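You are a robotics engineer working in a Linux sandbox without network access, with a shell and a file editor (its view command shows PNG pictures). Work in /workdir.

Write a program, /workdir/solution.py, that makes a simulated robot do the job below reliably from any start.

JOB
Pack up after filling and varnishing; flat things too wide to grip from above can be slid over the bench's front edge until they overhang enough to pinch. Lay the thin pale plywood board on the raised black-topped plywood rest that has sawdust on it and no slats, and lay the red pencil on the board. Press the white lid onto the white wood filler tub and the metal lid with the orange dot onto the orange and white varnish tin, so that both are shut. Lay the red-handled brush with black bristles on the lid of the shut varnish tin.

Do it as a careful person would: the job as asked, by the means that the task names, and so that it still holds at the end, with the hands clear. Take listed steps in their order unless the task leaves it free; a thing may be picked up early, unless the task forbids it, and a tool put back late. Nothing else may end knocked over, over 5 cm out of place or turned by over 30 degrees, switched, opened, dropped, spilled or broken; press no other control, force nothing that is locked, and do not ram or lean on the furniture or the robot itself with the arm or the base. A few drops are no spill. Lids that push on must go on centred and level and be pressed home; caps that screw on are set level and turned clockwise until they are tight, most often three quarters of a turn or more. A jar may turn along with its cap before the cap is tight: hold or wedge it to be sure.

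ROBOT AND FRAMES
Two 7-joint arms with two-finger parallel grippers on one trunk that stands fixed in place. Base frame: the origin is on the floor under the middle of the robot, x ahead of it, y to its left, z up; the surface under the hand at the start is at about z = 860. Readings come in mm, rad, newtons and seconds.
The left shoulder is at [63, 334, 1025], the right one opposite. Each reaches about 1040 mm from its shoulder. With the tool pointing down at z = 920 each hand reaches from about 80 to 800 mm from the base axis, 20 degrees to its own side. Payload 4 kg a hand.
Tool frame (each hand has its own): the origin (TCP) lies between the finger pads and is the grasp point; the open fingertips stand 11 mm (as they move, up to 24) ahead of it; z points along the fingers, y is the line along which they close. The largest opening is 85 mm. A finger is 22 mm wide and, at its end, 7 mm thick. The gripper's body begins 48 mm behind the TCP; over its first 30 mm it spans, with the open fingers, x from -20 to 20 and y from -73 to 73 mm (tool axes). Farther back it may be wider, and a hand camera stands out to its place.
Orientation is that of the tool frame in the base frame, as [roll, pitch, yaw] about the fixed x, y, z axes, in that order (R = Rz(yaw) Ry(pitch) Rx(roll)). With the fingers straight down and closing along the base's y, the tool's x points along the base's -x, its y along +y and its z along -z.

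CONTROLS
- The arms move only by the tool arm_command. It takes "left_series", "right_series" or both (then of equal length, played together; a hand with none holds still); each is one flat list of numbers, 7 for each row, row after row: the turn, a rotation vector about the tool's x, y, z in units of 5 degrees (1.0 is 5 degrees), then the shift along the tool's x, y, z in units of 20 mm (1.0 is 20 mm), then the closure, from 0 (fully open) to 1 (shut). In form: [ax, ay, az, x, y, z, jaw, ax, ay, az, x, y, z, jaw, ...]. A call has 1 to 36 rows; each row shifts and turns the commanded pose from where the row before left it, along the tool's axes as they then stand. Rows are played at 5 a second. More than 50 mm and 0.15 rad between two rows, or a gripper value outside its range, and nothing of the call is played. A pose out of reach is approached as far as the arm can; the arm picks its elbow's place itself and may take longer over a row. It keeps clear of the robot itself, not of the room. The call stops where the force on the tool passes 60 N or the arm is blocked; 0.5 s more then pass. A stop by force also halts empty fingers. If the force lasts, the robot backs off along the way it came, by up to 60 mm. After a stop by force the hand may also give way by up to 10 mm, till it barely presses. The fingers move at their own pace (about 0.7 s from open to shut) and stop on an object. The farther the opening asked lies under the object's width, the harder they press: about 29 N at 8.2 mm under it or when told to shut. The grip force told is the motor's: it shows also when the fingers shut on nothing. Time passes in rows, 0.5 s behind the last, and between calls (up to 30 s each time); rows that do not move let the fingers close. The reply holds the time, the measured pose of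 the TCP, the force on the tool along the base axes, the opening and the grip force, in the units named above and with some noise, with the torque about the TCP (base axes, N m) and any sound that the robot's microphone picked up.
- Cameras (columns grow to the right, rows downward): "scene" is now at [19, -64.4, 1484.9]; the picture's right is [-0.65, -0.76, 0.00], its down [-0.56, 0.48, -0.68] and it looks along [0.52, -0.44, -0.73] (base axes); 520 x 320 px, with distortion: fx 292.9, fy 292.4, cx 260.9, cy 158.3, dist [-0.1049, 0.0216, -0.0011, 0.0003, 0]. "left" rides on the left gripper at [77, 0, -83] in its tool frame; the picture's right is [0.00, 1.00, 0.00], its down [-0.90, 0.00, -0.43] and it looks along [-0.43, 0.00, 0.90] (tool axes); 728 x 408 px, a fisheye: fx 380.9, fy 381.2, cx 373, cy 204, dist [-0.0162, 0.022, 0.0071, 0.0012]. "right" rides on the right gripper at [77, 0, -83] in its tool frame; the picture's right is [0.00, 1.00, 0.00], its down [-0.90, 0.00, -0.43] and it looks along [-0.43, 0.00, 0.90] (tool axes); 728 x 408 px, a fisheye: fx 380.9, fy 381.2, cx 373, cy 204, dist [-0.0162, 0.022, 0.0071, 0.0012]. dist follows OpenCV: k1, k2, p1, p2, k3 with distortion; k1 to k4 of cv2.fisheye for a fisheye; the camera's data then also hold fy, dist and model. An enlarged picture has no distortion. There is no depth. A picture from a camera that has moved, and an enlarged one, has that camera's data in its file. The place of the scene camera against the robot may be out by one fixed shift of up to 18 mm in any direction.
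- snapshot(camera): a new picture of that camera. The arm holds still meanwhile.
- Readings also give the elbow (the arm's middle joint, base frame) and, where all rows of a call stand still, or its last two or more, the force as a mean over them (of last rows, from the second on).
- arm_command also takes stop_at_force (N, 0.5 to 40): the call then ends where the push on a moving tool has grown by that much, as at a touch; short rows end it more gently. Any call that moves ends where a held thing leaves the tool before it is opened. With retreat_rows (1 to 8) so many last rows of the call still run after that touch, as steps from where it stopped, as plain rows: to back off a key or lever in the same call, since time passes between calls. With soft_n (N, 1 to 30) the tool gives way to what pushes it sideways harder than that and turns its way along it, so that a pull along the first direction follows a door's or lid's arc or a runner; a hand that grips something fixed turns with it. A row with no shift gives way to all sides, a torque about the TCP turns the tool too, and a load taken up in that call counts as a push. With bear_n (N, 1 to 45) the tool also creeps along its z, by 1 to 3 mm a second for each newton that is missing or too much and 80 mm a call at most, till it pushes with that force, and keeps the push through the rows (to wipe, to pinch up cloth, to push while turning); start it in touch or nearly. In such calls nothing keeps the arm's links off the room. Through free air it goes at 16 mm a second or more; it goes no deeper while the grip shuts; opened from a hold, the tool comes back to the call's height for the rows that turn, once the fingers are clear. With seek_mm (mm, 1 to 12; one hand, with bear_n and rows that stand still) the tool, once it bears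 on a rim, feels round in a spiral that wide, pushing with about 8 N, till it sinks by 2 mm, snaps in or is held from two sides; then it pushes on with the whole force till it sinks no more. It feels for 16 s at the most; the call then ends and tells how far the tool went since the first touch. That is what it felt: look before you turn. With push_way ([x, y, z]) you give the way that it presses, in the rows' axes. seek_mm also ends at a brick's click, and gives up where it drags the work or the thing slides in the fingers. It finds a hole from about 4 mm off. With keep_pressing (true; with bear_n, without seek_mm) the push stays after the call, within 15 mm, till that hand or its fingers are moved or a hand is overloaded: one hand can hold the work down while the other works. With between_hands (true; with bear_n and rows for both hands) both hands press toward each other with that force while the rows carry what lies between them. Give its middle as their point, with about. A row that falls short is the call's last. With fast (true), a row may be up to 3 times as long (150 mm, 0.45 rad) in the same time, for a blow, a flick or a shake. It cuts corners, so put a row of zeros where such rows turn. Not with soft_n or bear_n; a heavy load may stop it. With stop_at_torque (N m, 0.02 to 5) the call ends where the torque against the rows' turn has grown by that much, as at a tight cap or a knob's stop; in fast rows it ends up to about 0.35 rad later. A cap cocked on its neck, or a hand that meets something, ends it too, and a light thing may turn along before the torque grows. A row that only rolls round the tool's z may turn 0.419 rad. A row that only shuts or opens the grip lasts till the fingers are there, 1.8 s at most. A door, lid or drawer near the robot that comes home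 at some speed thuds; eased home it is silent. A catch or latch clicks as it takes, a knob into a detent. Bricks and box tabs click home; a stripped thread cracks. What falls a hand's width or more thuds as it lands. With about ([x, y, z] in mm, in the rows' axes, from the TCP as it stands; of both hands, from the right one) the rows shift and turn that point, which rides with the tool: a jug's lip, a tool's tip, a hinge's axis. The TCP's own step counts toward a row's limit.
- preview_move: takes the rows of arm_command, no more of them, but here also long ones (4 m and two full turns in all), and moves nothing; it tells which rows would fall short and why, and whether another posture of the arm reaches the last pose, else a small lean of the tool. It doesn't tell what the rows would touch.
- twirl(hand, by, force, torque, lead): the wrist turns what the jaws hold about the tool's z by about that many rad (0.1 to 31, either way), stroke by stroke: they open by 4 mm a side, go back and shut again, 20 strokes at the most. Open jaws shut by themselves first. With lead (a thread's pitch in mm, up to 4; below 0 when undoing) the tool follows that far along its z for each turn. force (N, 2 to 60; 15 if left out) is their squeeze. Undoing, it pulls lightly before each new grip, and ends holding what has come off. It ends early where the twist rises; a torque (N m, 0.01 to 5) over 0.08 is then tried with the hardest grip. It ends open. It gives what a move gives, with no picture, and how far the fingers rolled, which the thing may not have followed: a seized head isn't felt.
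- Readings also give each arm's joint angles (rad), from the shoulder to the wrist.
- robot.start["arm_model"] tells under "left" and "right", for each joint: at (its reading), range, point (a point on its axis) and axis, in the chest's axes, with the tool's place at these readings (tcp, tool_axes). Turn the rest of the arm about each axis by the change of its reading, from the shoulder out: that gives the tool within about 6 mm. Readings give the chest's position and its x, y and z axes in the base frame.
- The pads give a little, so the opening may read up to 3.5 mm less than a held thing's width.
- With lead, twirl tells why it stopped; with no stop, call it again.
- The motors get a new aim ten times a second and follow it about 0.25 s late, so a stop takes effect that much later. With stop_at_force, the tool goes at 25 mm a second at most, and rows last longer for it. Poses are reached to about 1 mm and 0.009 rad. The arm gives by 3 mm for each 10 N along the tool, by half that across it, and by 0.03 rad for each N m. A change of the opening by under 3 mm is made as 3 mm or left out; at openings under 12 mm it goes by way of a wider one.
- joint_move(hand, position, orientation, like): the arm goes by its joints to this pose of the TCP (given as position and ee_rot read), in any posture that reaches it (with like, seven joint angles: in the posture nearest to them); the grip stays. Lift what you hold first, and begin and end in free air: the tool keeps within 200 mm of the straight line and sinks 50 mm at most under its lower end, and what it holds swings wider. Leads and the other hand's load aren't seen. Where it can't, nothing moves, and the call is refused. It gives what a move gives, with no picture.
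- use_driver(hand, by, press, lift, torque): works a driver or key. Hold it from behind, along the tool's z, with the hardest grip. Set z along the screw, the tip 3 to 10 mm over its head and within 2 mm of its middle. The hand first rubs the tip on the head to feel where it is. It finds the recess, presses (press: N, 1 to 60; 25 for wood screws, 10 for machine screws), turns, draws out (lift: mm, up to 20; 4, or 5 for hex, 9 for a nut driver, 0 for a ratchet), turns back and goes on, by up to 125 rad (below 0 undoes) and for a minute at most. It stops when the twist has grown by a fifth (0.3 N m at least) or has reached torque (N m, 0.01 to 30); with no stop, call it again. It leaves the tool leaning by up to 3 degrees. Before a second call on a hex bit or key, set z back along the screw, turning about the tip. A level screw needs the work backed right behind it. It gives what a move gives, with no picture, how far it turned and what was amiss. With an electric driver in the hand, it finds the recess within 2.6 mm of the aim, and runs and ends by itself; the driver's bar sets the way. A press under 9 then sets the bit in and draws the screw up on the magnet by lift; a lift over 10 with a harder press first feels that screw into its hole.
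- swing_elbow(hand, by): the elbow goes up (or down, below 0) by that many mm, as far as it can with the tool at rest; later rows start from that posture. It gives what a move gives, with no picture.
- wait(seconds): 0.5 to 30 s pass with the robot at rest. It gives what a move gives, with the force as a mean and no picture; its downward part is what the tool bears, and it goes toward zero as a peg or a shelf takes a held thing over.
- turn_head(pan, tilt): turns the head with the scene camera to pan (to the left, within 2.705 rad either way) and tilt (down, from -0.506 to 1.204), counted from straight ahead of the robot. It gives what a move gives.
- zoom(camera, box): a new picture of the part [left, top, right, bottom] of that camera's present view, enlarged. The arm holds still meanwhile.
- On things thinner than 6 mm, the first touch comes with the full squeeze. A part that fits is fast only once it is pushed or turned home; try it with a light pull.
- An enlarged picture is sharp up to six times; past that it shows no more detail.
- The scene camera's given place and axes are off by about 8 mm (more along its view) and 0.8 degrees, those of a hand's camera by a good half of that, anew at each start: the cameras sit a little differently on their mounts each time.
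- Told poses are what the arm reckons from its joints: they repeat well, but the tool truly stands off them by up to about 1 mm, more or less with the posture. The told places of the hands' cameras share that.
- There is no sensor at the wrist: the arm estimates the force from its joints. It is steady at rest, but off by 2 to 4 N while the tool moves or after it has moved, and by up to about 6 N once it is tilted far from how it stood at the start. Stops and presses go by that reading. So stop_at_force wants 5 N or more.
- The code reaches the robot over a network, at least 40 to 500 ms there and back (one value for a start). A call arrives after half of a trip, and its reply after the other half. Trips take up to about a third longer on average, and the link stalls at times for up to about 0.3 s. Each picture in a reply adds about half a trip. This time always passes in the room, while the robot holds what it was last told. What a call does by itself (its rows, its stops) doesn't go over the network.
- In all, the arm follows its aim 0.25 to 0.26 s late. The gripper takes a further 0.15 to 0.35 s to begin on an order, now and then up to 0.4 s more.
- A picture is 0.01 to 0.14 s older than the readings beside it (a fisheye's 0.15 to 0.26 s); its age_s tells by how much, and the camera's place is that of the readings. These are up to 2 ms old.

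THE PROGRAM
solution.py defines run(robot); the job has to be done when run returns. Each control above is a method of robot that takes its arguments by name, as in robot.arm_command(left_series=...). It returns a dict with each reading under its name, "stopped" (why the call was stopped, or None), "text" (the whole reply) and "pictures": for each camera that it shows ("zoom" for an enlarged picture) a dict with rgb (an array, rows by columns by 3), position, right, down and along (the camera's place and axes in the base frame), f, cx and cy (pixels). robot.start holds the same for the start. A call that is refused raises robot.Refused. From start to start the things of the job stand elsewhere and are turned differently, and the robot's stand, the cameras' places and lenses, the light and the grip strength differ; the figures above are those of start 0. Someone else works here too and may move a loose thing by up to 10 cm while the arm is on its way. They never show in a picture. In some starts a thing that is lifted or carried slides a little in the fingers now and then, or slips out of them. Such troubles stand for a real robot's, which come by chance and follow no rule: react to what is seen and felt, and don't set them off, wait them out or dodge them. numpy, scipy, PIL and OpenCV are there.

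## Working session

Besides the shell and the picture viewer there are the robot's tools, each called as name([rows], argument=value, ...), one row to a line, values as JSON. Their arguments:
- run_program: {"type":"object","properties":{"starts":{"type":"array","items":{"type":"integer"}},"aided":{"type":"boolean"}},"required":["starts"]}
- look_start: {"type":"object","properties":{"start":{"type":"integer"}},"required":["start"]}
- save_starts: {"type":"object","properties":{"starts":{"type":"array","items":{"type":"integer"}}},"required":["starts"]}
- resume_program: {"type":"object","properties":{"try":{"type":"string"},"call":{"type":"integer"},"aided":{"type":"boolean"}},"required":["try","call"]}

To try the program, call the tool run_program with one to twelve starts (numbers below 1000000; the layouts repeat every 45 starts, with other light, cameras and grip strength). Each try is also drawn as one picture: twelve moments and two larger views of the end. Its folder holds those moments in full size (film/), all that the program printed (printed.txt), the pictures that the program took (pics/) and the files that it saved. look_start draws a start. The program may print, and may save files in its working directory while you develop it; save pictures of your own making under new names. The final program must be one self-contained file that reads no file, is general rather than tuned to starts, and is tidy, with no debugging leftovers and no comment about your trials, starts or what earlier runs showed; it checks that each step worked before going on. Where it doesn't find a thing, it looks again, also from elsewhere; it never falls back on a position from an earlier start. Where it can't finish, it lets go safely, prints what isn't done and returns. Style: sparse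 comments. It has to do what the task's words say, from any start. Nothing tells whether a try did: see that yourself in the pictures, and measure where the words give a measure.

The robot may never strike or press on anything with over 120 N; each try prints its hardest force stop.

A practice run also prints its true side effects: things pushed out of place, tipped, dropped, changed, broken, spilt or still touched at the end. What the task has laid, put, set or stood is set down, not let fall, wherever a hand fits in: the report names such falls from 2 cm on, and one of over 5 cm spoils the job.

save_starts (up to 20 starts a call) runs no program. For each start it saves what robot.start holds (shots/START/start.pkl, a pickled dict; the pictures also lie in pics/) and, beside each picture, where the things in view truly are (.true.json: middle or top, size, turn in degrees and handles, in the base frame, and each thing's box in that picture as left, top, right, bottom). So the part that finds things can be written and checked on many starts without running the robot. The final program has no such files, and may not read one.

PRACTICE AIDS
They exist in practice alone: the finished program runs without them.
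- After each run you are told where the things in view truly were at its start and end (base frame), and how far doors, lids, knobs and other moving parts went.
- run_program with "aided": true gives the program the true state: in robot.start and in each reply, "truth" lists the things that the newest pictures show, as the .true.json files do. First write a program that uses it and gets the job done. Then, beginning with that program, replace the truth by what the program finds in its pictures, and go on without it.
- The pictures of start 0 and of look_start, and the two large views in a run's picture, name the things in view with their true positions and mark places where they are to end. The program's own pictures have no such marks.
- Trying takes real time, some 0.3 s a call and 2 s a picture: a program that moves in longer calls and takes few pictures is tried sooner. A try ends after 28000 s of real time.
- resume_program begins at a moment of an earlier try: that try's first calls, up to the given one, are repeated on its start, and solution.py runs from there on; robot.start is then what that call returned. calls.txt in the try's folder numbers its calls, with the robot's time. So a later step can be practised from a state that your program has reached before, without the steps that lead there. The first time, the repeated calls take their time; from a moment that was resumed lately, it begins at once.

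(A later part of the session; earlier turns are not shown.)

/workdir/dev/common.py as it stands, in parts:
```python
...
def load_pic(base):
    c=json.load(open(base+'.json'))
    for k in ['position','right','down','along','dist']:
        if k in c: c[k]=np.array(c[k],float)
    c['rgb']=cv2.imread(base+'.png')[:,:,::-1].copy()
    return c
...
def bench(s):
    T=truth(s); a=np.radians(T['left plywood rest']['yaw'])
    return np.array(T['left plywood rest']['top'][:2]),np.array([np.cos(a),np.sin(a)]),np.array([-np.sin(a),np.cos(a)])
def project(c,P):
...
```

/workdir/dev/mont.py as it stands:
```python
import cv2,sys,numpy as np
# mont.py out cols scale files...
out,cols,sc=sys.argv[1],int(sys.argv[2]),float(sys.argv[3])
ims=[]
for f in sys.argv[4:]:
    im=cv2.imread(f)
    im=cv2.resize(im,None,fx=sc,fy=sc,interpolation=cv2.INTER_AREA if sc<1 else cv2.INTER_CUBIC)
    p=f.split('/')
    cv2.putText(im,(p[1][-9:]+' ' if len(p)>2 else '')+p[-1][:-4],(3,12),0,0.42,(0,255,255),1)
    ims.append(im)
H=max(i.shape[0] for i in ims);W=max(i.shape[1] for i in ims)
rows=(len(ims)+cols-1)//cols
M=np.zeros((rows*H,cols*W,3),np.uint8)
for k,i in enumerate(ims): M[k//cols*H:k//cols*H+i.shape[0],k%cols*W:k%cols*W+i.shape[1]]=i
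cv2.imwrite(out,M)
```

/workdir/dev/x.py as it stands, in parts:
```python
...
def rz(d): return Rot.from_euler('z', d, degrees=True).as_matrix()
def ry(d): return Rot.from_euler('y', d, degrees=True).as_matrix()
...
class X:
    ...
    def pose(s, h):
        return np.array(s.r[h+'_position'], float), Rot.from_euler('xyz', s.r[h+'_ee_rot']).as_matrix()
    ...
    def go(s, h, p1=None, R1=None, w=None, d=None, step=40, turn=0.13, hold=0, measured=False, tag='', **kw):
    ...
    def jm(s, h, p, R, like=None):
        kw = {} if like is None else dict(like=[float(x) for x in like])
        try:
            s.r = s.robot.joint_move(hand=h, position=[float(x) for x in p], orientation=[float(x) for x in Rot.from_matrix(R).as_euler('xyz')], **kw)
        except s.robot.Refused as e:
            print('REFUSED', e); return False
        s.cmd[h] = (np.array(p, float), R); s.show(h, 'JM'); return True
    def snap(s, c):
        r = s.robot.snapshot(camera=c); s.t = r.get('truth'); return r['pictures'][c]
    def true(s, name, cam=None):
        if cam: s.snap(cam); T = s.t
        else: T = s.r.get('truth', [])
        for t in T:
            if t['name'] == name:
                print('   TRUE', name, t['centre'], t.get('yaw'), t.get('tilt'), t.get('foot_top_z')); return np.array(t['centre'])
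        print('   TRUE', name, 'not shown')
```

View /workdir/pics/m1.png

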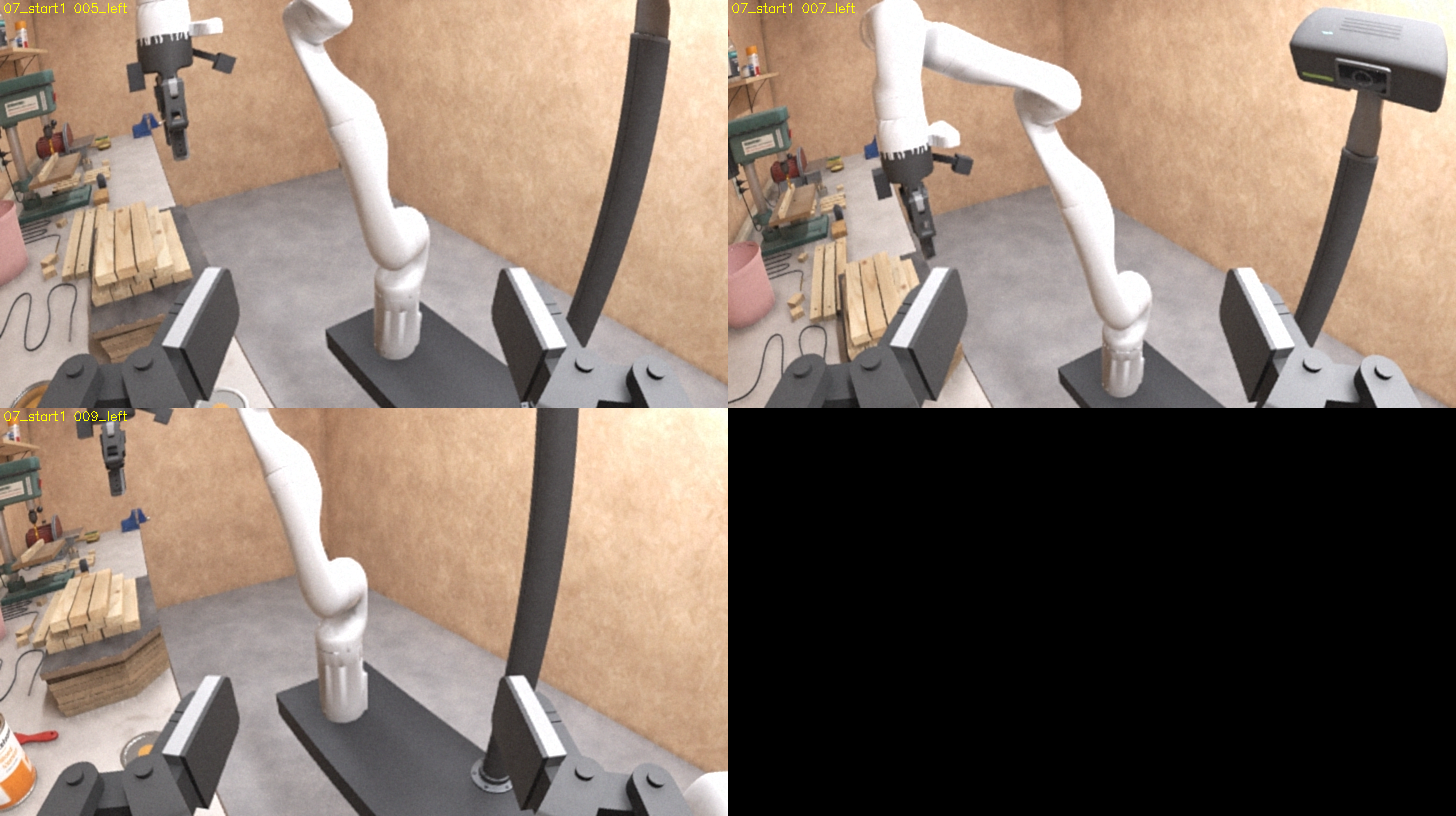

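```bash
cd /workdir; cat > dev/t2.py <<'E'
import sys; sys.path.insert(0,'dev')
from common import *
c=load_pic('runs/007_start1/pics/005_left')
def plane(c,f,a0,a1,b0,b1,res,step):
    A,B=np.meshgrid(np.arange(a0,a1,res),np.arange(b1,b0,-res))
    q=project(c,f(A,B)).astype(np.float32); M=cv2.remap(c['rgb'],q[...,0],q[...,1],cv2.INTER_CUBIC)[:,:,::-1].copy()
    for a in range(a0,a1,step):
        for b in range(b0,b1,step):
            p=(int((a-a0)/res),int((b1-b)/res)); cv2.drawMarker(M,p,(255,0,0),0,5)
            if b==b0+step: cv2.putText(M,str(a),p,0,0.35,(0,0,255))
            if a==a0: cv2.putText(M,str(b),p,0,0.35,(0,0,255))
    return M
M1=plane(c,lambda A,B:np.dstack([400-A,0*A-400,1250+B]),-125,125,-50,250,0.5,25)
c=load_pic('runs/007_start1/pics/009_left')
M2=plane(c,lambda A,B:np.dstack([A,B,0*A+740]),-150,250,-500,100,1,50)
c=load_pic('runs/007_start1/pics/007_left')
M3=plane(c,lambda A,B:np.dstack([0*A+0,A,B]),-200,200,1000,1600,1,50)
cv2.imwrite('pics/m1.png',np.hstack([M1,M2,M3]))
E
python3 dev/t2.py
```

```text
(no output)
```

View /workdir/pics/m1.png

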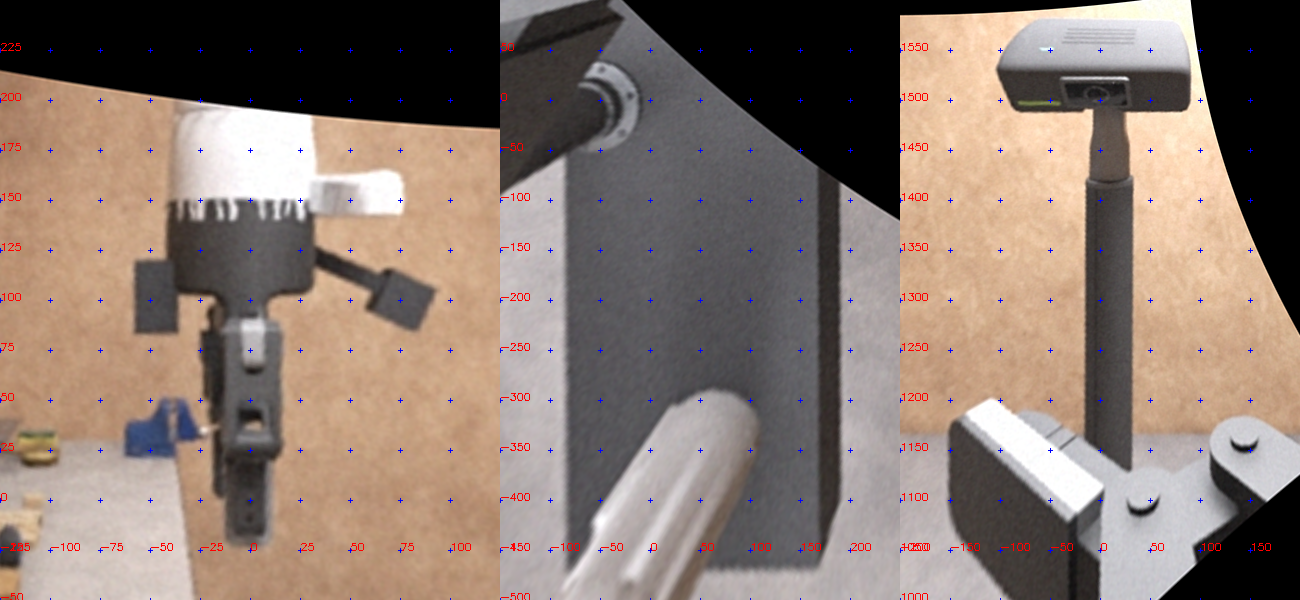

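```bash
cd /workdir; cat > src/a_kin.py <<'E'
import itertools
import warnings

import cv2
import numpy as np
from scipy import ndimage
from scipy.optimize import least_squares
from scipy.spatial.transform import Rotation

HANDS = ('left', 'right')
BENCH_Z = 860.
EX, EY, EZ = np.eye(3)
DOWN = np.diag([-1., 1., -1.])


def unit(v):
    v = np.asarray(v, float)
    return v / (np.linalg.norm(v, axis=-1, keepdims=True) + 1e-12)


def norm(v):
    return np.linalg.norm(v, axis=-1)


def wrap(a):
    return (a + np.pi) % (2 * np.pi) - np.pi


def heading(a):
    return np.stack([np.cos(a), np.sin(a)], -1)


def bearing(v):
    return np.arctan2(v[..., 1], v[..., 0])


def perp(v):
    return np.stack([-v[..., 1], v[..., 0]], -1)


def at(xy, z):
    xy = np.asarray(xy, float)[..., :2]
    return np.concatenate([xy, np.broadcast_to(z, xy.shape[:-1])[..., None]], -1)


def spin(axis, angle):
    k = np.cross(np.eye(3), axis)
    a = np.asarray(angle, float)[..., None, None]
    return np.eye(3) + np.sin(a) * k + (1 - np.cos(a)) * (k @ k)


def downward(yaw, lean=0.):
    """Fingers down; the camera side faces away from yaw, and lean tips the fingers toward yaw."""
    return spin(EZ, yaw) @ spin(EY, -lean) @ DOWN


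def level(yaw, side):
    """Fingers pointing along yaw and closing vertically; side +1 has the camera on their left."""
    return spin(EZ, yaw) @ np.array([[0., 0., 1.], [side, 0., 0.], [0., side, 0.]])


class Chain:
    """Kinematics of one arm."""

    def __init__(self, start, hand):
        model = start['arm_model'][hand]
        axes, origin = np.array(start['chest axes'], float), np.array(start['chest position'], float)
        self.at = np.array(model['at'])
        self.low, self.high = np.array(model['range']).T
        self.point = np.array(model['point']) @ axes + origin
        self.axis = unit(np.array(model['axis']) @ axes)
        self.tcp = np.array(model['tcp']) @ axes + origin
        self.tool = (np.array(model['tool_axes']) @ axes).T
        points, axis, tcp, tool = (x[0] for x in self.forward(np.zeros(7)))
        self.sign = np.sign(axis.sum(1))
        self.shoulder = at(points[0], points[1, 2])
        self.upper, self.fore, self.hand = np.diff([points[1, 2], points[3, 2], points[5, 2], tcp[2]])
        self.tool_zero = tool

    def forward(self, q):
        q = np.atleast_2d(q) - self.at
        rot, shift = np.tile(np.eye(3), (len(q), 1, 1)), np.zeros((len(q), 3))
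        points, axes = np.empty((2, len(q), 7, 3))
        for j in range(7):
            points[:, j] = rot @ self.point[j] + shift
            axes[:, j] = rot @ self.axis[j]
            rot = rot @ spin(self.axis[j], q[:, j])
            shift = points[:, j] - rot @ self.point[j]
        return points, axes, rot @ self.tcp + shift, rot @ self.tool

    def margin(self, q):
        return np.minimum(q - self.low, self.high - q).min(-1)

    def linearise(self, q, p, rot):
        points, axes, tcp, tool = self.forward(q)
        jac = np.concatenate([np.cross(axes, tcp[:, None] - points) / 300, axes], 2).transpose(0, 2, 1)
        turn = Rotation.from_matrix(rot @ tool.transpose(0, 2, 1)).as_rotvec()
        inverse = jac.transpose(0, 2, 1) @ np.linalg.inv(jac @ jac.transpose(0, 2, 1) + 1e-4 * np.eye(6))
        return jac, inverse, np.hstack([(p - tcp) / 300, turn])

    def postures(self, p, rot, count=24):
        """Joint angles for a pose, all round the elbow's circle."""
        wrist = p - self.hand * rot[:, 2]
        reach, line = norm(wrist - self.shoulder), unit(wrist - self.shoulder)
        cosine = (reach ** 2 - self.upper ** 2 - self.fore ** 2) / (2 * self.upper * self.fore)
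        if abs(cosine) > 0.999:
            return np.empty((0, 7))
        bend = np.arccos(cosine)
        opening = np.arctan2(self.fore * np.sin(bend), self.upper + self.fore * cosine)
        up = unit(EZ - line * line[2])
        upper = spin(line, np.arange(count) * 2 * np.pi / count) @ (np.cos(opening) * line + np.sin(opening) * up)
        hinge = unit(np.cross(upper, line))
        frame = np.stack([np.cross(hinge, upper), hinge, upper], -1)
        rest = (frame @ spin(EY, bend)).transpose(0, 2, 1) @ rot @ self.tool_zero.T

        def zyz(m, s):
            return np.stack([np.arctan2(s * m[:, 1, 2], s * m[:, 0, 2]), s * np.arccos(np.clip(m[:, 2, 2], -1, 1)),
                             np.arctan2(s * m[:, 2, 1], -s * m[:, 2, 0])], 1)

        q = np.vstack([np.hstack([zyz(frame, a), np.full((count, 1), bend), zyz(rest, b)])
                       for a in (1, -1) for b in (1, -1)]) * self.sign
        q = q[self.margin(q) > -0.05]
        if len(q) == 0:
            return q
        for _ in range(4):
            _, inverse, error = self.linearise(q, p, rot)
            q = q + (inverse @ error[..., None])[..., 0]
        return q[(self.margin(q) > 0) & (norm(error) < 0.01)]
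E
cat > dev/t3.py <<'E'
import sys; sys.path.insert(0,'dev'); sys.path.insert(0,'src')
from common import *; from a_kin import *
np.set_printoptions(precision=2,suppress=True,linewidth=150)
st=pickle.load(open('shots/1/start.pkl','rb'))
CH={h:Chain(st,h) for h in HANDS}
G=np.array([[0,0,-125,40],[-47,0,-100,20],[80,0,-98,22],[65,30,-153,20],[65,-30,-153,20],[0,50,-50,22],[0,-50,-50,22]],float)
def clear(h,q,B):
    P,A,p,R=CH[h].forward(q); S,E,W=P[:,1],P[:,3],P[:,5]
    pts=[S+(E-S)*t for t in np.linspace(.2,1,7)]+[E+(W-E)*t for t in np.linspace(.2,1,5)]+[W+(p-W)*t for t in (.15,.3,.45)]
    pts=np.concatenate([np.stack(pts,1),p[:,None]+np.einsum('nij,kj->nki',R,G[:,:3])],1); r=np.r_[[50]*7,[46]*5,[40]*3,G[:,3]]
    d=[norm(pts[...,:2]-[-50,0])-27, pts[...,2]-740, norm(pts-[-20,0,1520])-110]
    for o in HANDS:
        s=CH[o].shoulder; dd=np.hypot(norm(pts[...,:2]-s[:2]),np.maximum(pts[...,2]-s[2],0))-55
        if o==h: dd[:,:7]=999
        d.append(dd)
    o,u,v=B; V=(pts[...,:2]-o)@v+135; U=(pts[...,:2]-o)@u
    d.append(np.hypot(np.maximum(-V,0),np.maximum(pts[...,2]-860,0)))
    d.append(np.sqrt(np.maximum(-V,0)**2+np.maximum(pts[...,2]-970,0)**2+np.maximum(U-100,0)**2))
    d.append(np.sqrt(np.maximum(-V,0)**2+np.maximum(pts[...,2]-1030,0)**2+np.maximum(800-U,0)**2))
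    return (np.min(d,0)-r).min(1)
if __name__=='__main__':
  print(' '*22,' '.join(f'{a:3d}' for a in range(-70,71,10)))
  for s in [1,2,3,9,22,0,5]:
    B=bench(s); o,u,v=B
    for name,U,z in [('rest',0,975),('board',280,865),('white',430,865),('metal',600,862)]:
        line=f'{s:2d} {name:6s}'
        for h in HANDS:
            line+=' |'+h[0]
            for a in range(-70,71,10):
                best=0
                for side in (1,-1):
                    q=CH[h].postures(at(o+U*u+(-135-40)*v,z),level(bearing(v)+np.radians(a),side),36)
                    if len(q):
                        m=np.where(clear(h,q,B)>15,CH[h].margin(q),0); best=max(best,m.max())
                line+=f' {min(9,int(best*10))}' if best>0 else ' .'
        print(line)
E
python3 dev/t3.py
```

```text
                       -70 -60 -50 -40 -30 -20 -10   0  10  20  30  40  50  60  70
 1 rest   |l . 2 0 . . . . . . . . . 0 1 . |r . . . . . . . . . . 7 7 6 5 .
 1 board  |l . . . . . 0 1 2 . 4 4 4 4 3 . |r . . . . 2 3 4 3 . 2 1 0 . . .
 1 white  |l . . 0 1 2 3 3 3 4 5 . . . . . |r . 4 5 5 4 4 2 1 0 . . . . . .
 1 metal  |l . 4 5 6 5 5 . . . . . . . . . |r . 4 3 2 1 . . . . . . . 0 1 .
 2 rest   |l . . . . . . . . . . . 0 1 2 . |r . . . . . . . . . 8 4 5 4 3 .
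 2 board  |l . . . . 0 1 . . . 2 6 5 . . . |r . . . 5 6 2 . . . 1 0 . . . .
 2 white  |l . 0 1 2 . . 3 7 7 . . . . . . |r . 4 5 4 . . 1 0 . . . . . . .
 2 metal  |l . 5 6 5 6 . . . . . . . . . . |r . 2 1 0 . . . . . . . 0 1 2 .
 3 rest   |l . 3 1 0 . . . . . . . . . . . |r . . . . . . . . . . . . 7 6 .
 3 board  |l . . . . . . 0 1 . . . 3 4 2 . |r . . . . . 6 7 2 . . . 1 0 . .
 3 white  |l . . . 0 1 . . . 2 7 6 . . . . |r . 2 2 2 2 . . . 1 0 . . . . .
 3 metal  |l . 2 3 3 3 3 7 5 . . . . . . . |r . 5 4 3 2 1 0 . . . . . . 0 .
 9 rest   |l . 4 2 1 . . . . . . . . . 1 . |r . . . . . . . . . . 9 9 8 7 .
 9 board  |l . 0 . . . . 0 1 2 4 5 6 6 5 . |r . . 0 . . 4 5 4 4 3 2 1 1 1 .
 9 white  |l . 0 0 0 1 2 3 4 4 5 4 3 3 1 . |r . 4 5 5 5 5 4 2 1 0 . . . . .
 9 metal  |l . 4 4 4 6 6 6 . . . . . . . . |r . 6 5 3 2 1 . . . . . . 0 1 .
22 rest   |l . 4 3 2 1 0 . . . . . . . . . |r . . . . . . . . . . . . . . .
22 board  |l . . . . . . 0 1 2 . . . 4 3 . |r . . . . . . 7 8 1 . . . 1 0 .
22 white  |l . . . . 0 2 . . . 7 6 5 . . . |r . . . 5 6 7 . . . 2 0 . . . .
22 metal  |l . 1 0 . . . 8 8 6 . . . . . . |r . 3 4 . . . 1 0 . . . . . . .
 0 rest   |l . 8 8 6 4 3 1 1 1 1 2 4 5 7 . |r . . . . 1 3 6 8 8 6 5 3 2 0 .
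 0 board  |l . 7 5 4 3 3 3 4 4 3 7 6 . . . |r . 3 4 5 6 5 4 3 2 1 0 . . . .
 0 white  |l . 7 6 5 5 . . . . . . . . . . |r . 5 4 3 3 . . . . . . . . . .
 0 metal  |l . . . . . . . . . . . . . . . |r . . . . . . . . . . . 3 4 4 .
 5 rest   |l . 4 4 4 4 3 2 1 . . . . . . . |r . . . . . . 6 8 . . . . . . .
 5 board  |l . . . . . . . . . 4 4 5 5 4 . |r . . . . . . . . . 2 3 3 4 5 .
 5 white  |l . . . 0 1 . 4 5 5 4 4 3 2 1 . |r . . 6 3 3 . 3 2 1 1 2 3 4 5 .
 5 metal  |l . 0 2 3 5 6 6 6 5 3 1 . . . . |r . 5 6 4 3 2 1 1 1 2 3 4 6 8 .
```

```bash
cd /workdir; cat >> dev/x.py <<'E'
import sys,os,warnings; warnings.simplefilter('ignore')
sys.path[:0]=['/workdir/dev','/workdir/src']
_c=os.getcwd(); os.chdir('/workdir'); import t3; os.chdir(_c)
sys.stdout=open('out.txt','w',buffering=1)
def best(h,p,R,s=1):
    q=t3.CH[h].postures(np.array(p,float),R,72); m=np.where(t3.clear(h,q,t3.bench(s))>15,np.minimum(t3.CH[h].margin(q),0.4),0)-0.02*np.abs(q[:,[0,2,4]]).sum(1)
    print('like',q[m.argmax()],m.max()); return q[m.argmax()]
E
cat > dev/e4.py <<'E'
def run(robot):
    x = X(robot)
    x.go('left', [400, 300, 1200], DOWN)
    h='right'
    for name,y,top in (('lid',-270,863),('filler tub lid',-100,869)):
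        x.go(h, [470, y, 950], DOWN, w=40, measured=True)
        x.go(h, [470, y, top+23+3], DOWN, measured=True)
        x.go(h, hold=5, bear_n=6, tag='bear')
        x.go(h, d=[-73, 0, 0], step=6, bear_n=6, tag='drag')
        x.go(h, d=[0, 0, 70])
        c=x.true(name, h)
    x.go(h,[330,-100,1050])
    R=level(-35,-1); a=R[:,2]
    p=c-a*(44-14+24)
    x.jm(h,p-a*30+[0,0,130],R,best(h,p-a*30,R))
    x.go(h,p-a*30,w=40)
    x.snap(h)
    x.go(h,p,step=10); x.true(name,h); x.snap('scene')
    x.go(h,w=0,hold=3); x.true(name,h)
    x.go(h,d=[0,0,30],step=10); x.true(name,h)
    x.go(h,d=[0,0,110]); c=x.true(name,h); off=c-x.pose(h)[0]
    tub=np.array([773,-165,973.])
    R2=level(10,-1); a=R2[:,2]; p=tub-a*19+[0,0,5]-R2@R.T@off
    x.go(h,p+[0,0,25],R2); x.true(name,h); x.snap('scene')
    x.go(h,p+[0,0,1],step=5); x.true(name,h)
    x.go(h,w=16,hold=3); x.true(name,h)
    x.go(h,w=30,hold=3); x.true(name,h)
    x.go(h,w=45,hold=3); x.true(name,h)
    x.go(h,d=-a*30,step=5); x.true(name,h); x.true('wood filler tub',h)
    robot.zoom(camera='scene',box=[305,65,385,145])
E
cat dev/x.py dev/e4.py > solution.py; cat > dev/last.sh <<'E'
ls -d /workdir/runs/* | tail -1
E
```

```text
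(no output)
```

run_program(starts=[1], aided=true)

```text
start 1: the program ran to its end; ended at 55 s after 41 calls; force stops 0; side effects: none; picture: runs/008_start1/film.png
truly, at the start (base frame, mm): plywood shim middle [604.0, 62.0, 864.0], turned -90.0 degrees; left plywood rest top [510.0, 330.0, 970.0], turned -90.0 degrees; wood filler tub middle [773.0, -165.0, 917.0], turned 113.0 degrees; wood varnish tin middle [720.0, -290.0, 918.0], turned -90.0 degrees; glue brush middle [720.0, -407.0, 867.0], turned -13.0 degrees; lid middle [460.0, -270.0, 862.0], turned -90.0 degrees; pencil middle [624.0, -118.0, 864.0], turned 80.0 degrees; spare clamp pad middle [625.0, 187.0, 974.0], turned -65.0 degrees; filler tub lid middle [460.0, -100.0, 865.0], turned -90.0 degrees; sanded pine slat middle [463.0, -652.0, 1000.0], turned -90.0 degrees; sanded pine slat middle [434.0, -652.0, 980.0], turned -90.0 degrees; rough cut pine slat middle [493.0, -658.0, 1020.0], turned -90.0 degrees; sanded pine slat middle [475.0, -656.0, 980.0], turned -90.0 degrees; rough cut pine slat middle [534.0, -654.0, 1020.0], turned -90.0 degrees; sanded pine slat middle [505.0, -661.0, 1000.0], turned -90.0 degrees; sanded pine slat middle [517.0, -652.0, 980.0], turned -90.0 degrees
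truly, at the end (base frame, mm): plywood shim middle [604.0, 62.0, 864.0], turned -90.0 degrees; left plywood rest top [510.0, 330.0, 970.0], turned -90.0 degrees; wood filler tub middle [773.0, -165.0, 917.0], turned 113.0 degrees; wood varnish tin middle [720.0, -290.0, 918.0], turned -90.0 degrees; glue brush middle [720.0, -407.0, 867.0], turned -13.0 degrees; lid middle [396.0, -269.0, 862.0], turned -90.0 degrees; pencil middle [624.0, -118.0, 864.0], turned 80.0 degrees; filler tub lid middle [753.0, -169.0, 975.0], turned -51.0 degrees; vacuum nozzle middle [930.0, -155.0, 887.0], turned -90.0 degrees; grey shop rag middle [848.0, 34.0, 874.0], its own corners [[774.0, 95.0, 880.0], [827.0, 35.0, 861.0], [885.0, -52.0, 861.0], [924.0, 68.0, 872.0]], 40% lying open; spare clamp pad middle [625.0, 187.0, 974.0], turned -65.0 degrees; vacuum hose middle [1040.0, -145.0, 917.0]; white pail middle [730.0, 228.0, 903.0], turned -90.0 degrees; rubbing alcohol bottle middle [710.0, 475.0, 939.0], turned -55.0 degrees
truly, parts that move: vacuum switch turns from -10 (shut) to 10 (open) degrees: -10 at the start, -10 to -10 on the way, -10 at the end
```

```bash
cd /workdir; R=$(sh dev/last.sh); cat $R/out.txt | sed 's/ r\[[^]]*\]//;s/  */ /g' | cut -c1-190; python3 dev/mont.py pics/m1.png 3 0.7 $(ls $R/pics/*.png | tail -n +6 | sed -n '2,5p;7,10p;12p;13p;15p')
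```

```text
 2.5 l p[ 399.9 300.8 1199.2] e[-0.1 0.8 -0.8] F[0.6, 0.1, 0.2] w85.1 g0.0 q[ 0.1 0.08 0.03 1.28 -0. 1.78 3.06] 
 4.7 r p[ 469.2 -270.1 949.9] e[-0.8 -0.1 -0.1] F[0.4, -1.0, -0.1] w39.9 g0.2 q[ 2.44 -0.66 1.85 1.78 0.67 1.23 2.36] 
 5.9 r p[ 470.7 -269.6 889.1] e[0.7 0.4 0.1] F[0.8, -1.1, -0.8] w39.9 g0.1 q[ 2.5 -0.74 1.95 1.88 0.78 1.09 2.28] 
 7.9 bear r p[ 471. -269.7 885.9] e[ 1. 0.3 -3.1] F[-0.7, -2.1, 6.5] w40.3 g0.4 q[ 2.5 -0.74 1.96 1.88 0.79 1.08 2.27] 
 11.2 drag r p[ 400.6 -269.2 886.1] e[2.6 0.5 0.2] F[3.1, -0.6, 5.8] w40.3 g1.0 q[ 2.39 -0.64 1.85 2.11 0.77 0.98 2.18] 
 12.4 r p[ 397.9 -269.7 952.6] e[-2.7 -0.5 -3.5] F[-0.6, -0.7, -1.1] w39.9 g0.0 q[ 2.26 -0.56 1.68 2. 0.62 1.15 2.3 ] 
 TRUE lid [396.0, -269.0, 862.0] -90.0 0 [860.0, 863.0]
 14.5 r p[ 470.3 -100. 949.6] e[ 0.3 0. -0.4] F[0.0, -0.6, -1.3] w39.9 g0.0 q[ 2.95 -0.73 1.97 1.59 0.69 1.3 2.06] 
 15.6 r p[469.9 -99. 895.2] e[-0.1 1. 0.2] F[-0.3, -0.3, -0.2] w39.9 g0.0 q[ 2.96 -0.79 2.03 1.69 0.77 1.16 1.99] 
 17.6 bear r p[ 470.4 -100.1 892. ] e[ 0.4 -0.1 -3. ] F[-1.1, -1.2, 6.6] w40.3 g1.4 q[ 2.96 -0.79 2.03 1.7 0.78 1.15 1.99] 
 20.9 drag r p[ 398.1 -100.1 892.2] e[0.7 0. 0.2] F[1.5, -0.4, 6.3] w39.9 g0.1 q[ 2.94 -0.7 1.96 1.9 0.76 1.06 1.84] 
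 22.1 r p[ 397.1 -100.2 959.6] e[-1. -0.1 -2.6] F[0.9, 0.4, -1.8] w39.9 g0.0 q[ 2.87 -0.62 1.84 1.8 0.64 1.22 1.93] 
 TRUE filler tub lid [394.0, -100.0, 865.0] -96.0 0 [860.0, 870.0]
 23.8 r p[ 329.7 -99.4 1048. ] e[-0.3 0.6 -2. ] F[-0.2, -1.0, 1.0] w39.9 g0.0 q[ 2.7 -0.42 1.6 1.76 0.43 1.38 1.96] 
like [1.6 1.21 0.09 1.73 0.96 1.62 1.78] 0.34703846293250107
 28.6 JM r p[325.4 -51.5 995.1] e[0.21 0.32 0.1 ] F[2.8, -1.2, -2.2] w39.9 g0.2 q[1.59 0.91 0.07 1.83 1.01 1.75 1.94] 
 30.2 r p[325.5 -52.2 864.4] e[ 0.31 -0.38 -0.6 ] F[1.5, -0.4, -1.4] w39.9 g0.0 q[1.58 1.22 0.06 1.73 0.97 1.64 1.77] 
 31.9 r p[349.5 -68.8 864.9] e[-0.27 0.23 -0.1 ] F[-1.3, -0.5, -2.5] w39.9 g0.3 q[1.54 1.2 0.08 1.78 1.01 1.59 1.74] 
 TRUE filler tub lid [394.0, -100.0, 865.0] -96.0 0 [860.0, 870.0]
 34.8 r p[347.8 -68.3 864.7] e[-1.97 0.73 -0.3 ] F[-3.3, -0.7, -2.0] w9.5 g41.5 q[1.54 1.2 0.08 1.78 1.01 1.59 1.74] 
 TRUE filler tub lid [394.0, -100.0, 865.0] -96.0 0 [860.0, 870.0]
 36.5 r p[350.1 -69.3 895.6] e[ 0.33 -0.27 0.6 ] F[0.9, -1.3, -2.4] w9.1 g41.7 q[1.54 1.13 0.08 1.82 1.02 1.61 1.77] 
 TRUE filler tub lid [396.0, -101.0, 895.0] -96.0 1 [889.0, 901.0]
 38.2 r p[ 349.6 -69.3 1005.4] e[-0.17 -0.27 0.4 ] F[2.4, -0.5, -0.7] w9.5 g42.0 q[1.55 0.87 0.09 1.89 1.05 1.71 1.95] 
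 TRUE filler tub lid [396.0, -101.0, 1003.0] -96.0 4 [994.0, 1012.0]
 41.5 r p[ 698.7 -178.4 1004.7] e[-0.36 0.29 -0.7 ] F[1.5, -0.3, -0.7] w9.5 g41.6 q[0.61 0.85 0.45 2.21 3.02 1.4 1.26] 
 TRUE filler tub lid [753.0, -168.0, 1003.0] -51.0 4 [994.0, 1011.0]
 44.2 r p[ 699.3 -178.4 981.3] e[ 0.24 0.29 -0.1 ] F[2.8, 0.4, 0.6] w9.5 g42.1 q[0.6 0.93 0.44 2.2 3. 1.46 1.24] 
 TRUE filler tub lid [754.0, -169.0, 979.0] -51.0 4 [971.0, 988.0]
 46.5 r p[ 699.1 -178.3 980.8] e[ 0.04 0.39 -0.6 ] F[2.2, -0.8, -1.3] w16.0 g0.0 q[0.6 0.92 0.44 2.2 3.01 1.44 1.24] 
 TRUE filler tub lid [754.0, -169.0, 978.0] -51.0 0 [973.0, 983.0]
 48.8 r p[ 699.1 -178.3 980.8] e[ 0.04 0.39 -0.6 ] F[2.2, -0.8, -1.4] w30.0 g0.1 q[0.6 0.92 0.44 2.2 3.01 1.44 1.24] 
 TRUE filler tub lid [753.0, -169.0, 976.0] -51.0 7 [964.0, 989.0]
 51.4 r p[ 699. -178.4 980.9] e[-0.06 0.29 -0.5 ] F[1.7, -0.4, -1.4] w45.2 g0.1 q[0.6 0.92 0.44 2.2 3. 1.46 1.24] 
 TRUE filler tub lid [753.0, -169.0, 975.0] -51.0 11 [959.0, 991.0]
 53.9 r p[ 669. -183.7 981. ] e[-0.52 0.2 -0.4 ] F[0.7, -0.6, 0.3] w45.2 g0.1 q[0.61 0.92 0.43 2.29 2.99 1.54 1.23] 
 TRUE filler tub lid [753.0, -169.0, 975.0] -51.0 11 [959.0, 991.0]
 TRUE wood filler tub [773.0, -165.0, 917.0] 113.0 0 [860.0, 973.0]
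```

View /workdir/pics/m1.png

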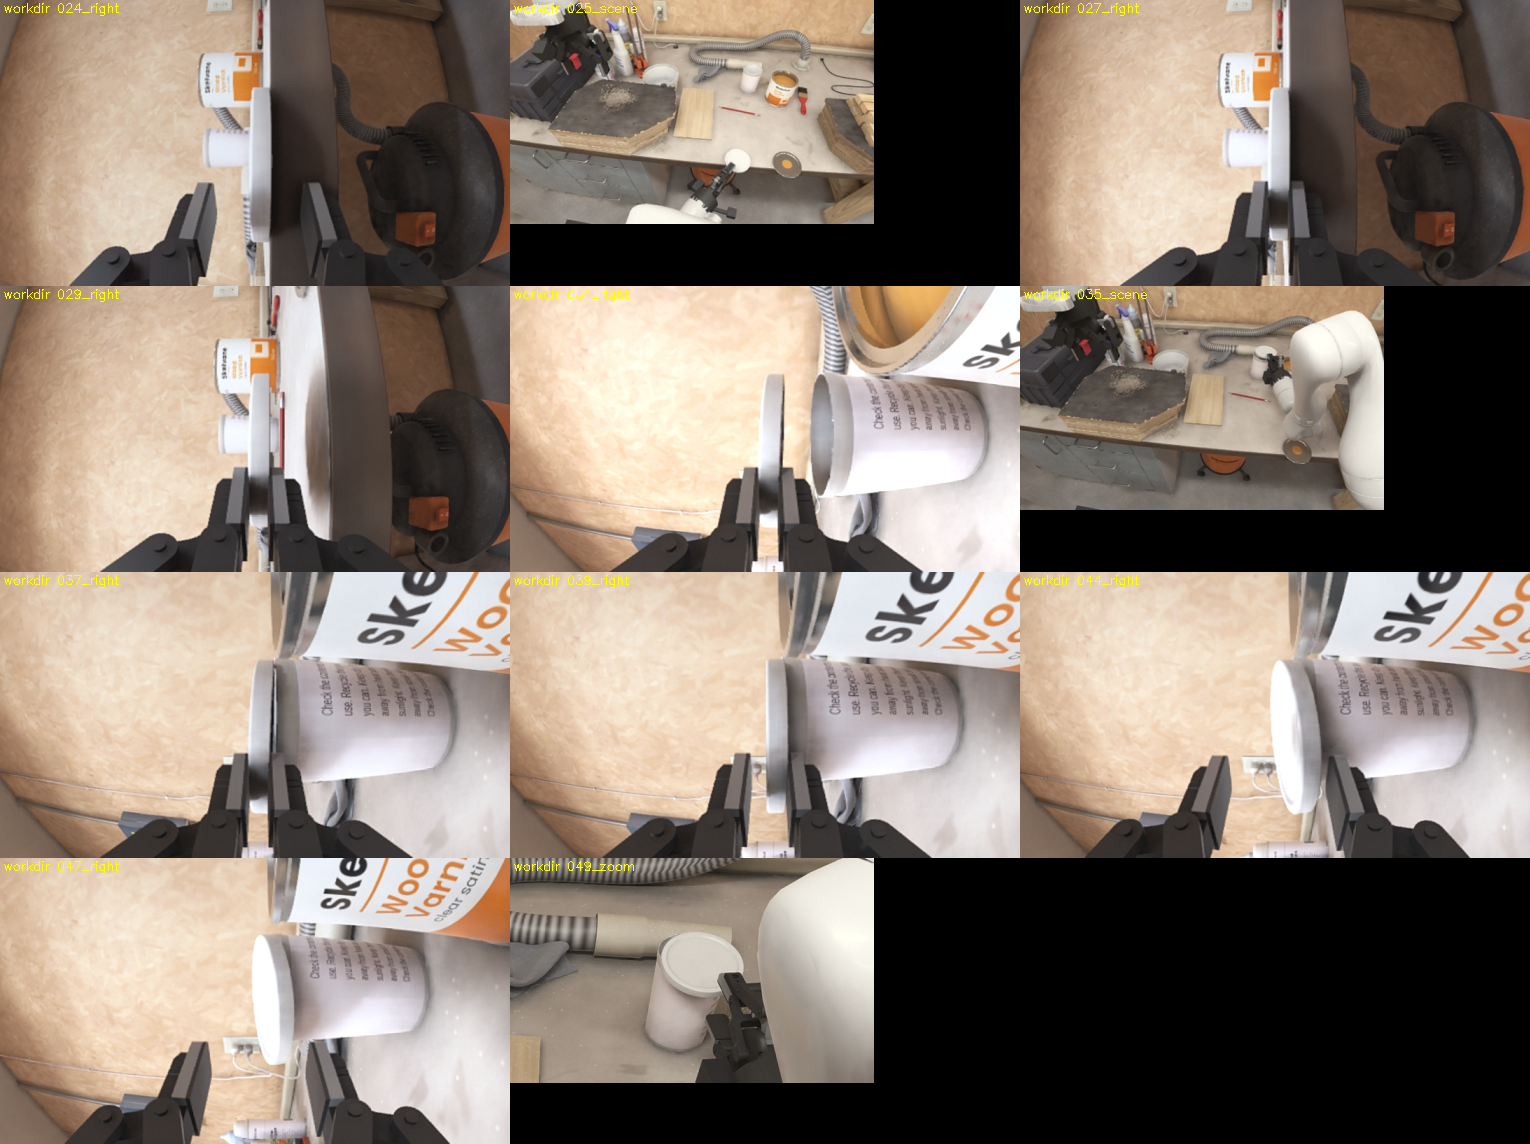

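```bash
cd /workdir; cat > dev/e5.py <<'E'
def run(robot):
    x = X(robot)
    h='right'; name='filler tub lid'
    tub=np.array([773,-165,973.]); a=rz(10)[:,0]
    x.go(h,d=[-60,0,120])
    R=rz(10)@DOWN
    x.jm(h,tub-a*150+[0,0,130],R,best(h,tub+[0,0,30],R))
    x.go(h,tub-a*85+[0,0,60],w=40); x.true(name,h)
    x.go(h,tub-a*85+[0,0,23-16],step=15); x.true(name,h)
    for d in (66,60,56,53,51,49.5):
        x.go(h,tub-a*d+[0,0,23-16],step=2); x.true(name,h)
    x.true('wood filler tub')
    x.go(h,d=-a*12); x.go(h,d=[0,0,35]); x.true(name,h)
    x.go(h,tub+[0,0,23+8]); x.true(name,h)
    for f in (6,15,25,40):
        x.go(h,hold=5,bear_n=f,tag=f'bear{f}'); x.true(name); print(x.r['text'].split('head pan')[1])
    x.go(h,d=[-60,0,40]); x.true(name,h); x.true('wood filler tub')
    name='lid'
    x.go(h,[400,-200,1080],measured=True); c=x.true(name,h)
    R=level(-40,-1); a=R[:,2]
    p=c-rz(-30)[:,0]*(52.5-14)-a*24+[0,0,0]
    x.jm(h,p-a*30+[0,0,130],R,best(h,p-a*30,R))
    x.go(h,p-a*30,w=40)
    x.go(h,p,step=10); x.true(name,h); x.snap('scene')
    x.go(h,w=0,hold=3); x.true(name,h)
    x.go(h,d=[0,0,30],step=10); x.true(name,h)
    x.go(h,d=[150,0,120]); c=x.true(name,h); off=c-x.pose(h)[0]
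    tin=np.array([720,-290,977.])
    R2=level(-15,-1); a=R2[:,2]; p=tin-rz(-5)[:,0]*21+[0,0,2]-R2@R.T@off
    x.go(h,p+[0,0,25],R2); x.true(name,h); x.snap('scene')
    x.go(h,p+[0,0,1],step=5); x.true(name,h)
    x.go(h,w=16,hold=3); x.true(name,h)
    x.go(h,w=30,hold=3); x.true(name,h)
    x.go(h,d=-a*30,step=5); x.true(name,h); x.true('wood varnish tin',h)
E
cat dev/x.py dev/e5.py > solution.py
```

```text
(no output)
```

resume_program(try="008_start1", call=41, aided=true)

```text
start 1: the program crashed; ended at 57 s after 1 calls; force stops 0; side effects: none; picture: runs/009_start1/film.png
truly, at the start (base frame, mm): plywood shim middle [604.0, 62.0, 864.0], turned -90.0 degrees; left plywood rest top [510.0, 330.0, 970.0], turned -90.0 degrees; wood filler tub middle [773.0, -165.0, 917.0], turned 113.0 degrees; wood varnish tin middle [720.0, -290.0, 918.0], turned -90.0 degrees; glue brush middle [720.0, -407.0, 867.0], turned -13.0 degrees; lid middle [460.0, -270.0, 862.0], turned -90.0 degrees; pencil middle [624.0, -118.0, 864.0], turned 80.0 degrees; spare clamp pad middle [625.0, 187.0, 974.0], turned -65.0 degrees; filler tub lid middle [460.0, -100.0, 865.0], turned -90.0 degrees; sanded pine slat middle [463.0, -652.0, 1000.0], turned -90.0 degrees; sanded pine slat middle [434.0, -652.0, 980.0], turned -90.0 degrees; rough cut pine slat middle [493.0, -658.0, 1020.0], turned -90.0 degrees; sanded pine slat middle [475.0, -656.0, 980.0], turned -90.0 degrees; rough cut pine slat middle [534.0, -654.0, 1020.0], turned -90.0 degrees; sanded pine slat middle [505.0, -661.0, 1000.0], turned -90.0 degrees; sanded pine slat middle [517.0, -652.0, 980.0], turned -90.0 degrees
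truly, at the end (base frame, mm): plywood shim middle [604.0, 62.0, 864.0], turned -90.0 degrees; left plywood rest top [510.0, 330.0, 970.0], turned -90.0 degrees; wood filler tub middle [773.0, -165.0, 917.0], turned 113.0 degrees; wood varnish tin middle [720.0, -290.0, 918.0], turned -90.0 degrees; glue brush middle [720.0, -407.0, 867.0], turned -13.0 degrees; lid middle [396.0, -269.0, 862.0], turned -90.0 degrees; pencil middle [624.0, -118.0, 864.0], turned 80.0 degrees; filler tub lid middle [753.0, -169.0, 975.0], turned -51.0 degrees; spare clamp pad middle [625.0, 187.0, 974.0], turned -65.0 degrees; vacuum nozzle middle [930.0, -155.0, 887.0], turned -90.0 degrees; grey shop rag middle [848.0, 34.0, 874.0], its own corners [[774.0, 95.0, 880.0], [827.0, 35.0, 861.0], [885.0, -52.0, 861.0], [924.0, 68.0, 872.0]], 40% lying open; alcohol bottle cap middle [710.0, 475.0, 1014.0], turned -55.0 degrees; rubbing alcohol bottle middle [710.0, 475.0, 939.0], turned -55.0 degrees
Traceback (most recent call last):
  File "solution.py", line 75, in run
    x.jm(h,tub-a*150+[0,0,130],R,best(h,tub+[0,0,30],R))
                                 ~~~~^^^^^^^^^^^^^^^^^^
  File "solution.py", line 68, in best
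    print('like',q[m.argmax()],m.max()); return q[m.argmax()]
                   ~~~~~~~~^^
ValueError: attempt to get argmax of an empty sequence
```

```bash
cd /workdir; R=$(sh dev/last.sh); cat $R/out.txt | sed 's/ r\[[^]]*\]//;s/ q\[[^]]*\]//;s/  */ /g' | cut -c1-190; ls $R/pics/*.png | wc -l
```

```text
 56.5 r p[ 609. -183.9 1100.4] e[-0.3 -0.3 -0.7] F[2.6, 0.0, 0.1] w45.2 g0.1 
1
```

```bash
cd /workdir; python3 - <<'E'
s=open('dev/e5.py').read()
a=s.index("    x.go(h,d=[-60,0,120])"); b=s.index("    name='lid'")
s=s[:a]+'''    x.go(h,d=[-30,0,30])
    R=rz(10)@ry(-90)@DOWN
    x.go(h,tub-a*115+[0,0,30],R,w=40); x.true(name,h)
    x.go(h,tub-a*100+[0,0,-5],step=15); x.true(name,h)
    for d in (56,50,45,42,40,38.5,37):
        x.go(h,tub-a*(d+23)+[0,0,-5],step=2); x.true(name)
    x.true('wood filler tub',h)
    x.go(h,d=-a*12); x.go(h,d=[0,0,45]); x.true(name,h)
    R=rz(10)@ry(-50)@DOWN
    x.go(h,tub+[0,0,10]-R@[-11,0,23],R); x.true(name,h)
    for f in (6,15,25,40):
        x.go(h,hold=5,bear_n=f,push_way=list(map(float,R.T@[0,0,-1])),tag=f'bear{f}'); x.true(name); print(x.r['text'].split('head pan')[1])
    x.go(h,d=[-30,0,40]); x.true(name,h); x.true('wood filler tub')
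'''+s[b:].replace("x.go(h,[400,-200,1080],measured","x.go(h,[450,-200,1080],DOWN,measured")
open('dev/e5.py','w').write(s)
E
cat dev/x.py dev/e5.py > solution.py
```

```text
(no output)
```

resume_program(try="008_start1", call=41, aided=true)

```text
start 1: the program ran to its end; ended at 124 s after 49 calls; force stops 0; side effects: none; picture: runs/010_start1/film.png
truly, at the start (base frame, mm): plywood shim middle [604.0, 62.0, 864.0], turned -90.0 degrees; left plywood rest top [510.0, 330.0, 970.0], turned -90.0 degrees; wood filler tub middle [773.0, -165.0, 917.0], turned 113.0 degrees; wood varnish tin middle [720.0, -290.0, 918.0], turned -90.0 degrees; glue brush middle [720.0, -407.0, 867.0], turned -13.0 degrees; lid middle [460.0, -270.0, 862.0], turned -90.0 degrees; pencil middle [624.0, -118.0, 864.0], turned 80.0 degrees; spare clamp pad middle [625.0, 187.0, 974.0], turned -65.0 degrees; filler tub lid middle [460.0, -100.0, 865.0], turned -90.0 degrees; sanded pine slat middle [463.0, -652.0, 1000.0], turned -90.0 degrees; sanded pine slat middle [434.0, -652.0, 980.0], turned -90.0 degrees; rough cut pine slat middle [493.0, -658.0, 1020.0], turned -90.0 degrees; sanded pine slat middle [475.0, -656.0, 980.0], turned -90.0 degrees; rough cut pine slat middle [534.0, -654.0, 1020.0], turned -90.0 degrees; sanded pine slat middle [505.0, -661.0, 1000.0], turned -90.0 degrees; sanded pine slat middle [517.0, -652.0, 980.0], turned -90.0 degrees
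truly, at the end (base frame, mm): plywood shim middle [604.0, 62.0, 864.0], turned -90.0 degrees; left plywood rest top [510.0, 330.0, 970.0], turned -90.0 degrees; wood filler tub middle [786.0, -161.0, 917.0], turned 113.0 degrees; wood varnish tin middle [720.0, -290.0, 918.0], turned -90.0 degrees; glue brush middle [720.0, -407.0, 867.0], turned -13.0 degrees; lid middle [699.0, -288.0, 979.0], turned -65.0 degrees; pencil middle [624.0, -118.0, 864.0], turned 80.0 degrees; filler tub lid middle [786.0, -161.0, 972.0], turned -50.0 degrees; spare clamp pad middle [625.0, 187.0, 974.0], turned -65.0 degrees; vacuum nozzle middle [930.0, -155.0, 887.0], turned -90.0 degrees; sanded pine slat middle [600.0, -655.0, 980.0], turned -90.0 degrees; steel lacing needle middle [729.0, -618.0, 863.0], turned 90.0 degrees; sanded pine slat middle [558.0, -653.0, 980.0], turned -90.0 degrees; rough cut pine slat middle [576.0, -654.0, 1020.0], turned -90.0 degrees; sanded pine slat middle [517.0, -652.0, 980.0], turned -90.0 degrees; rough cut pine slat middle [534.0, -654.0, 1020.0], turned -90.0 degrees
```

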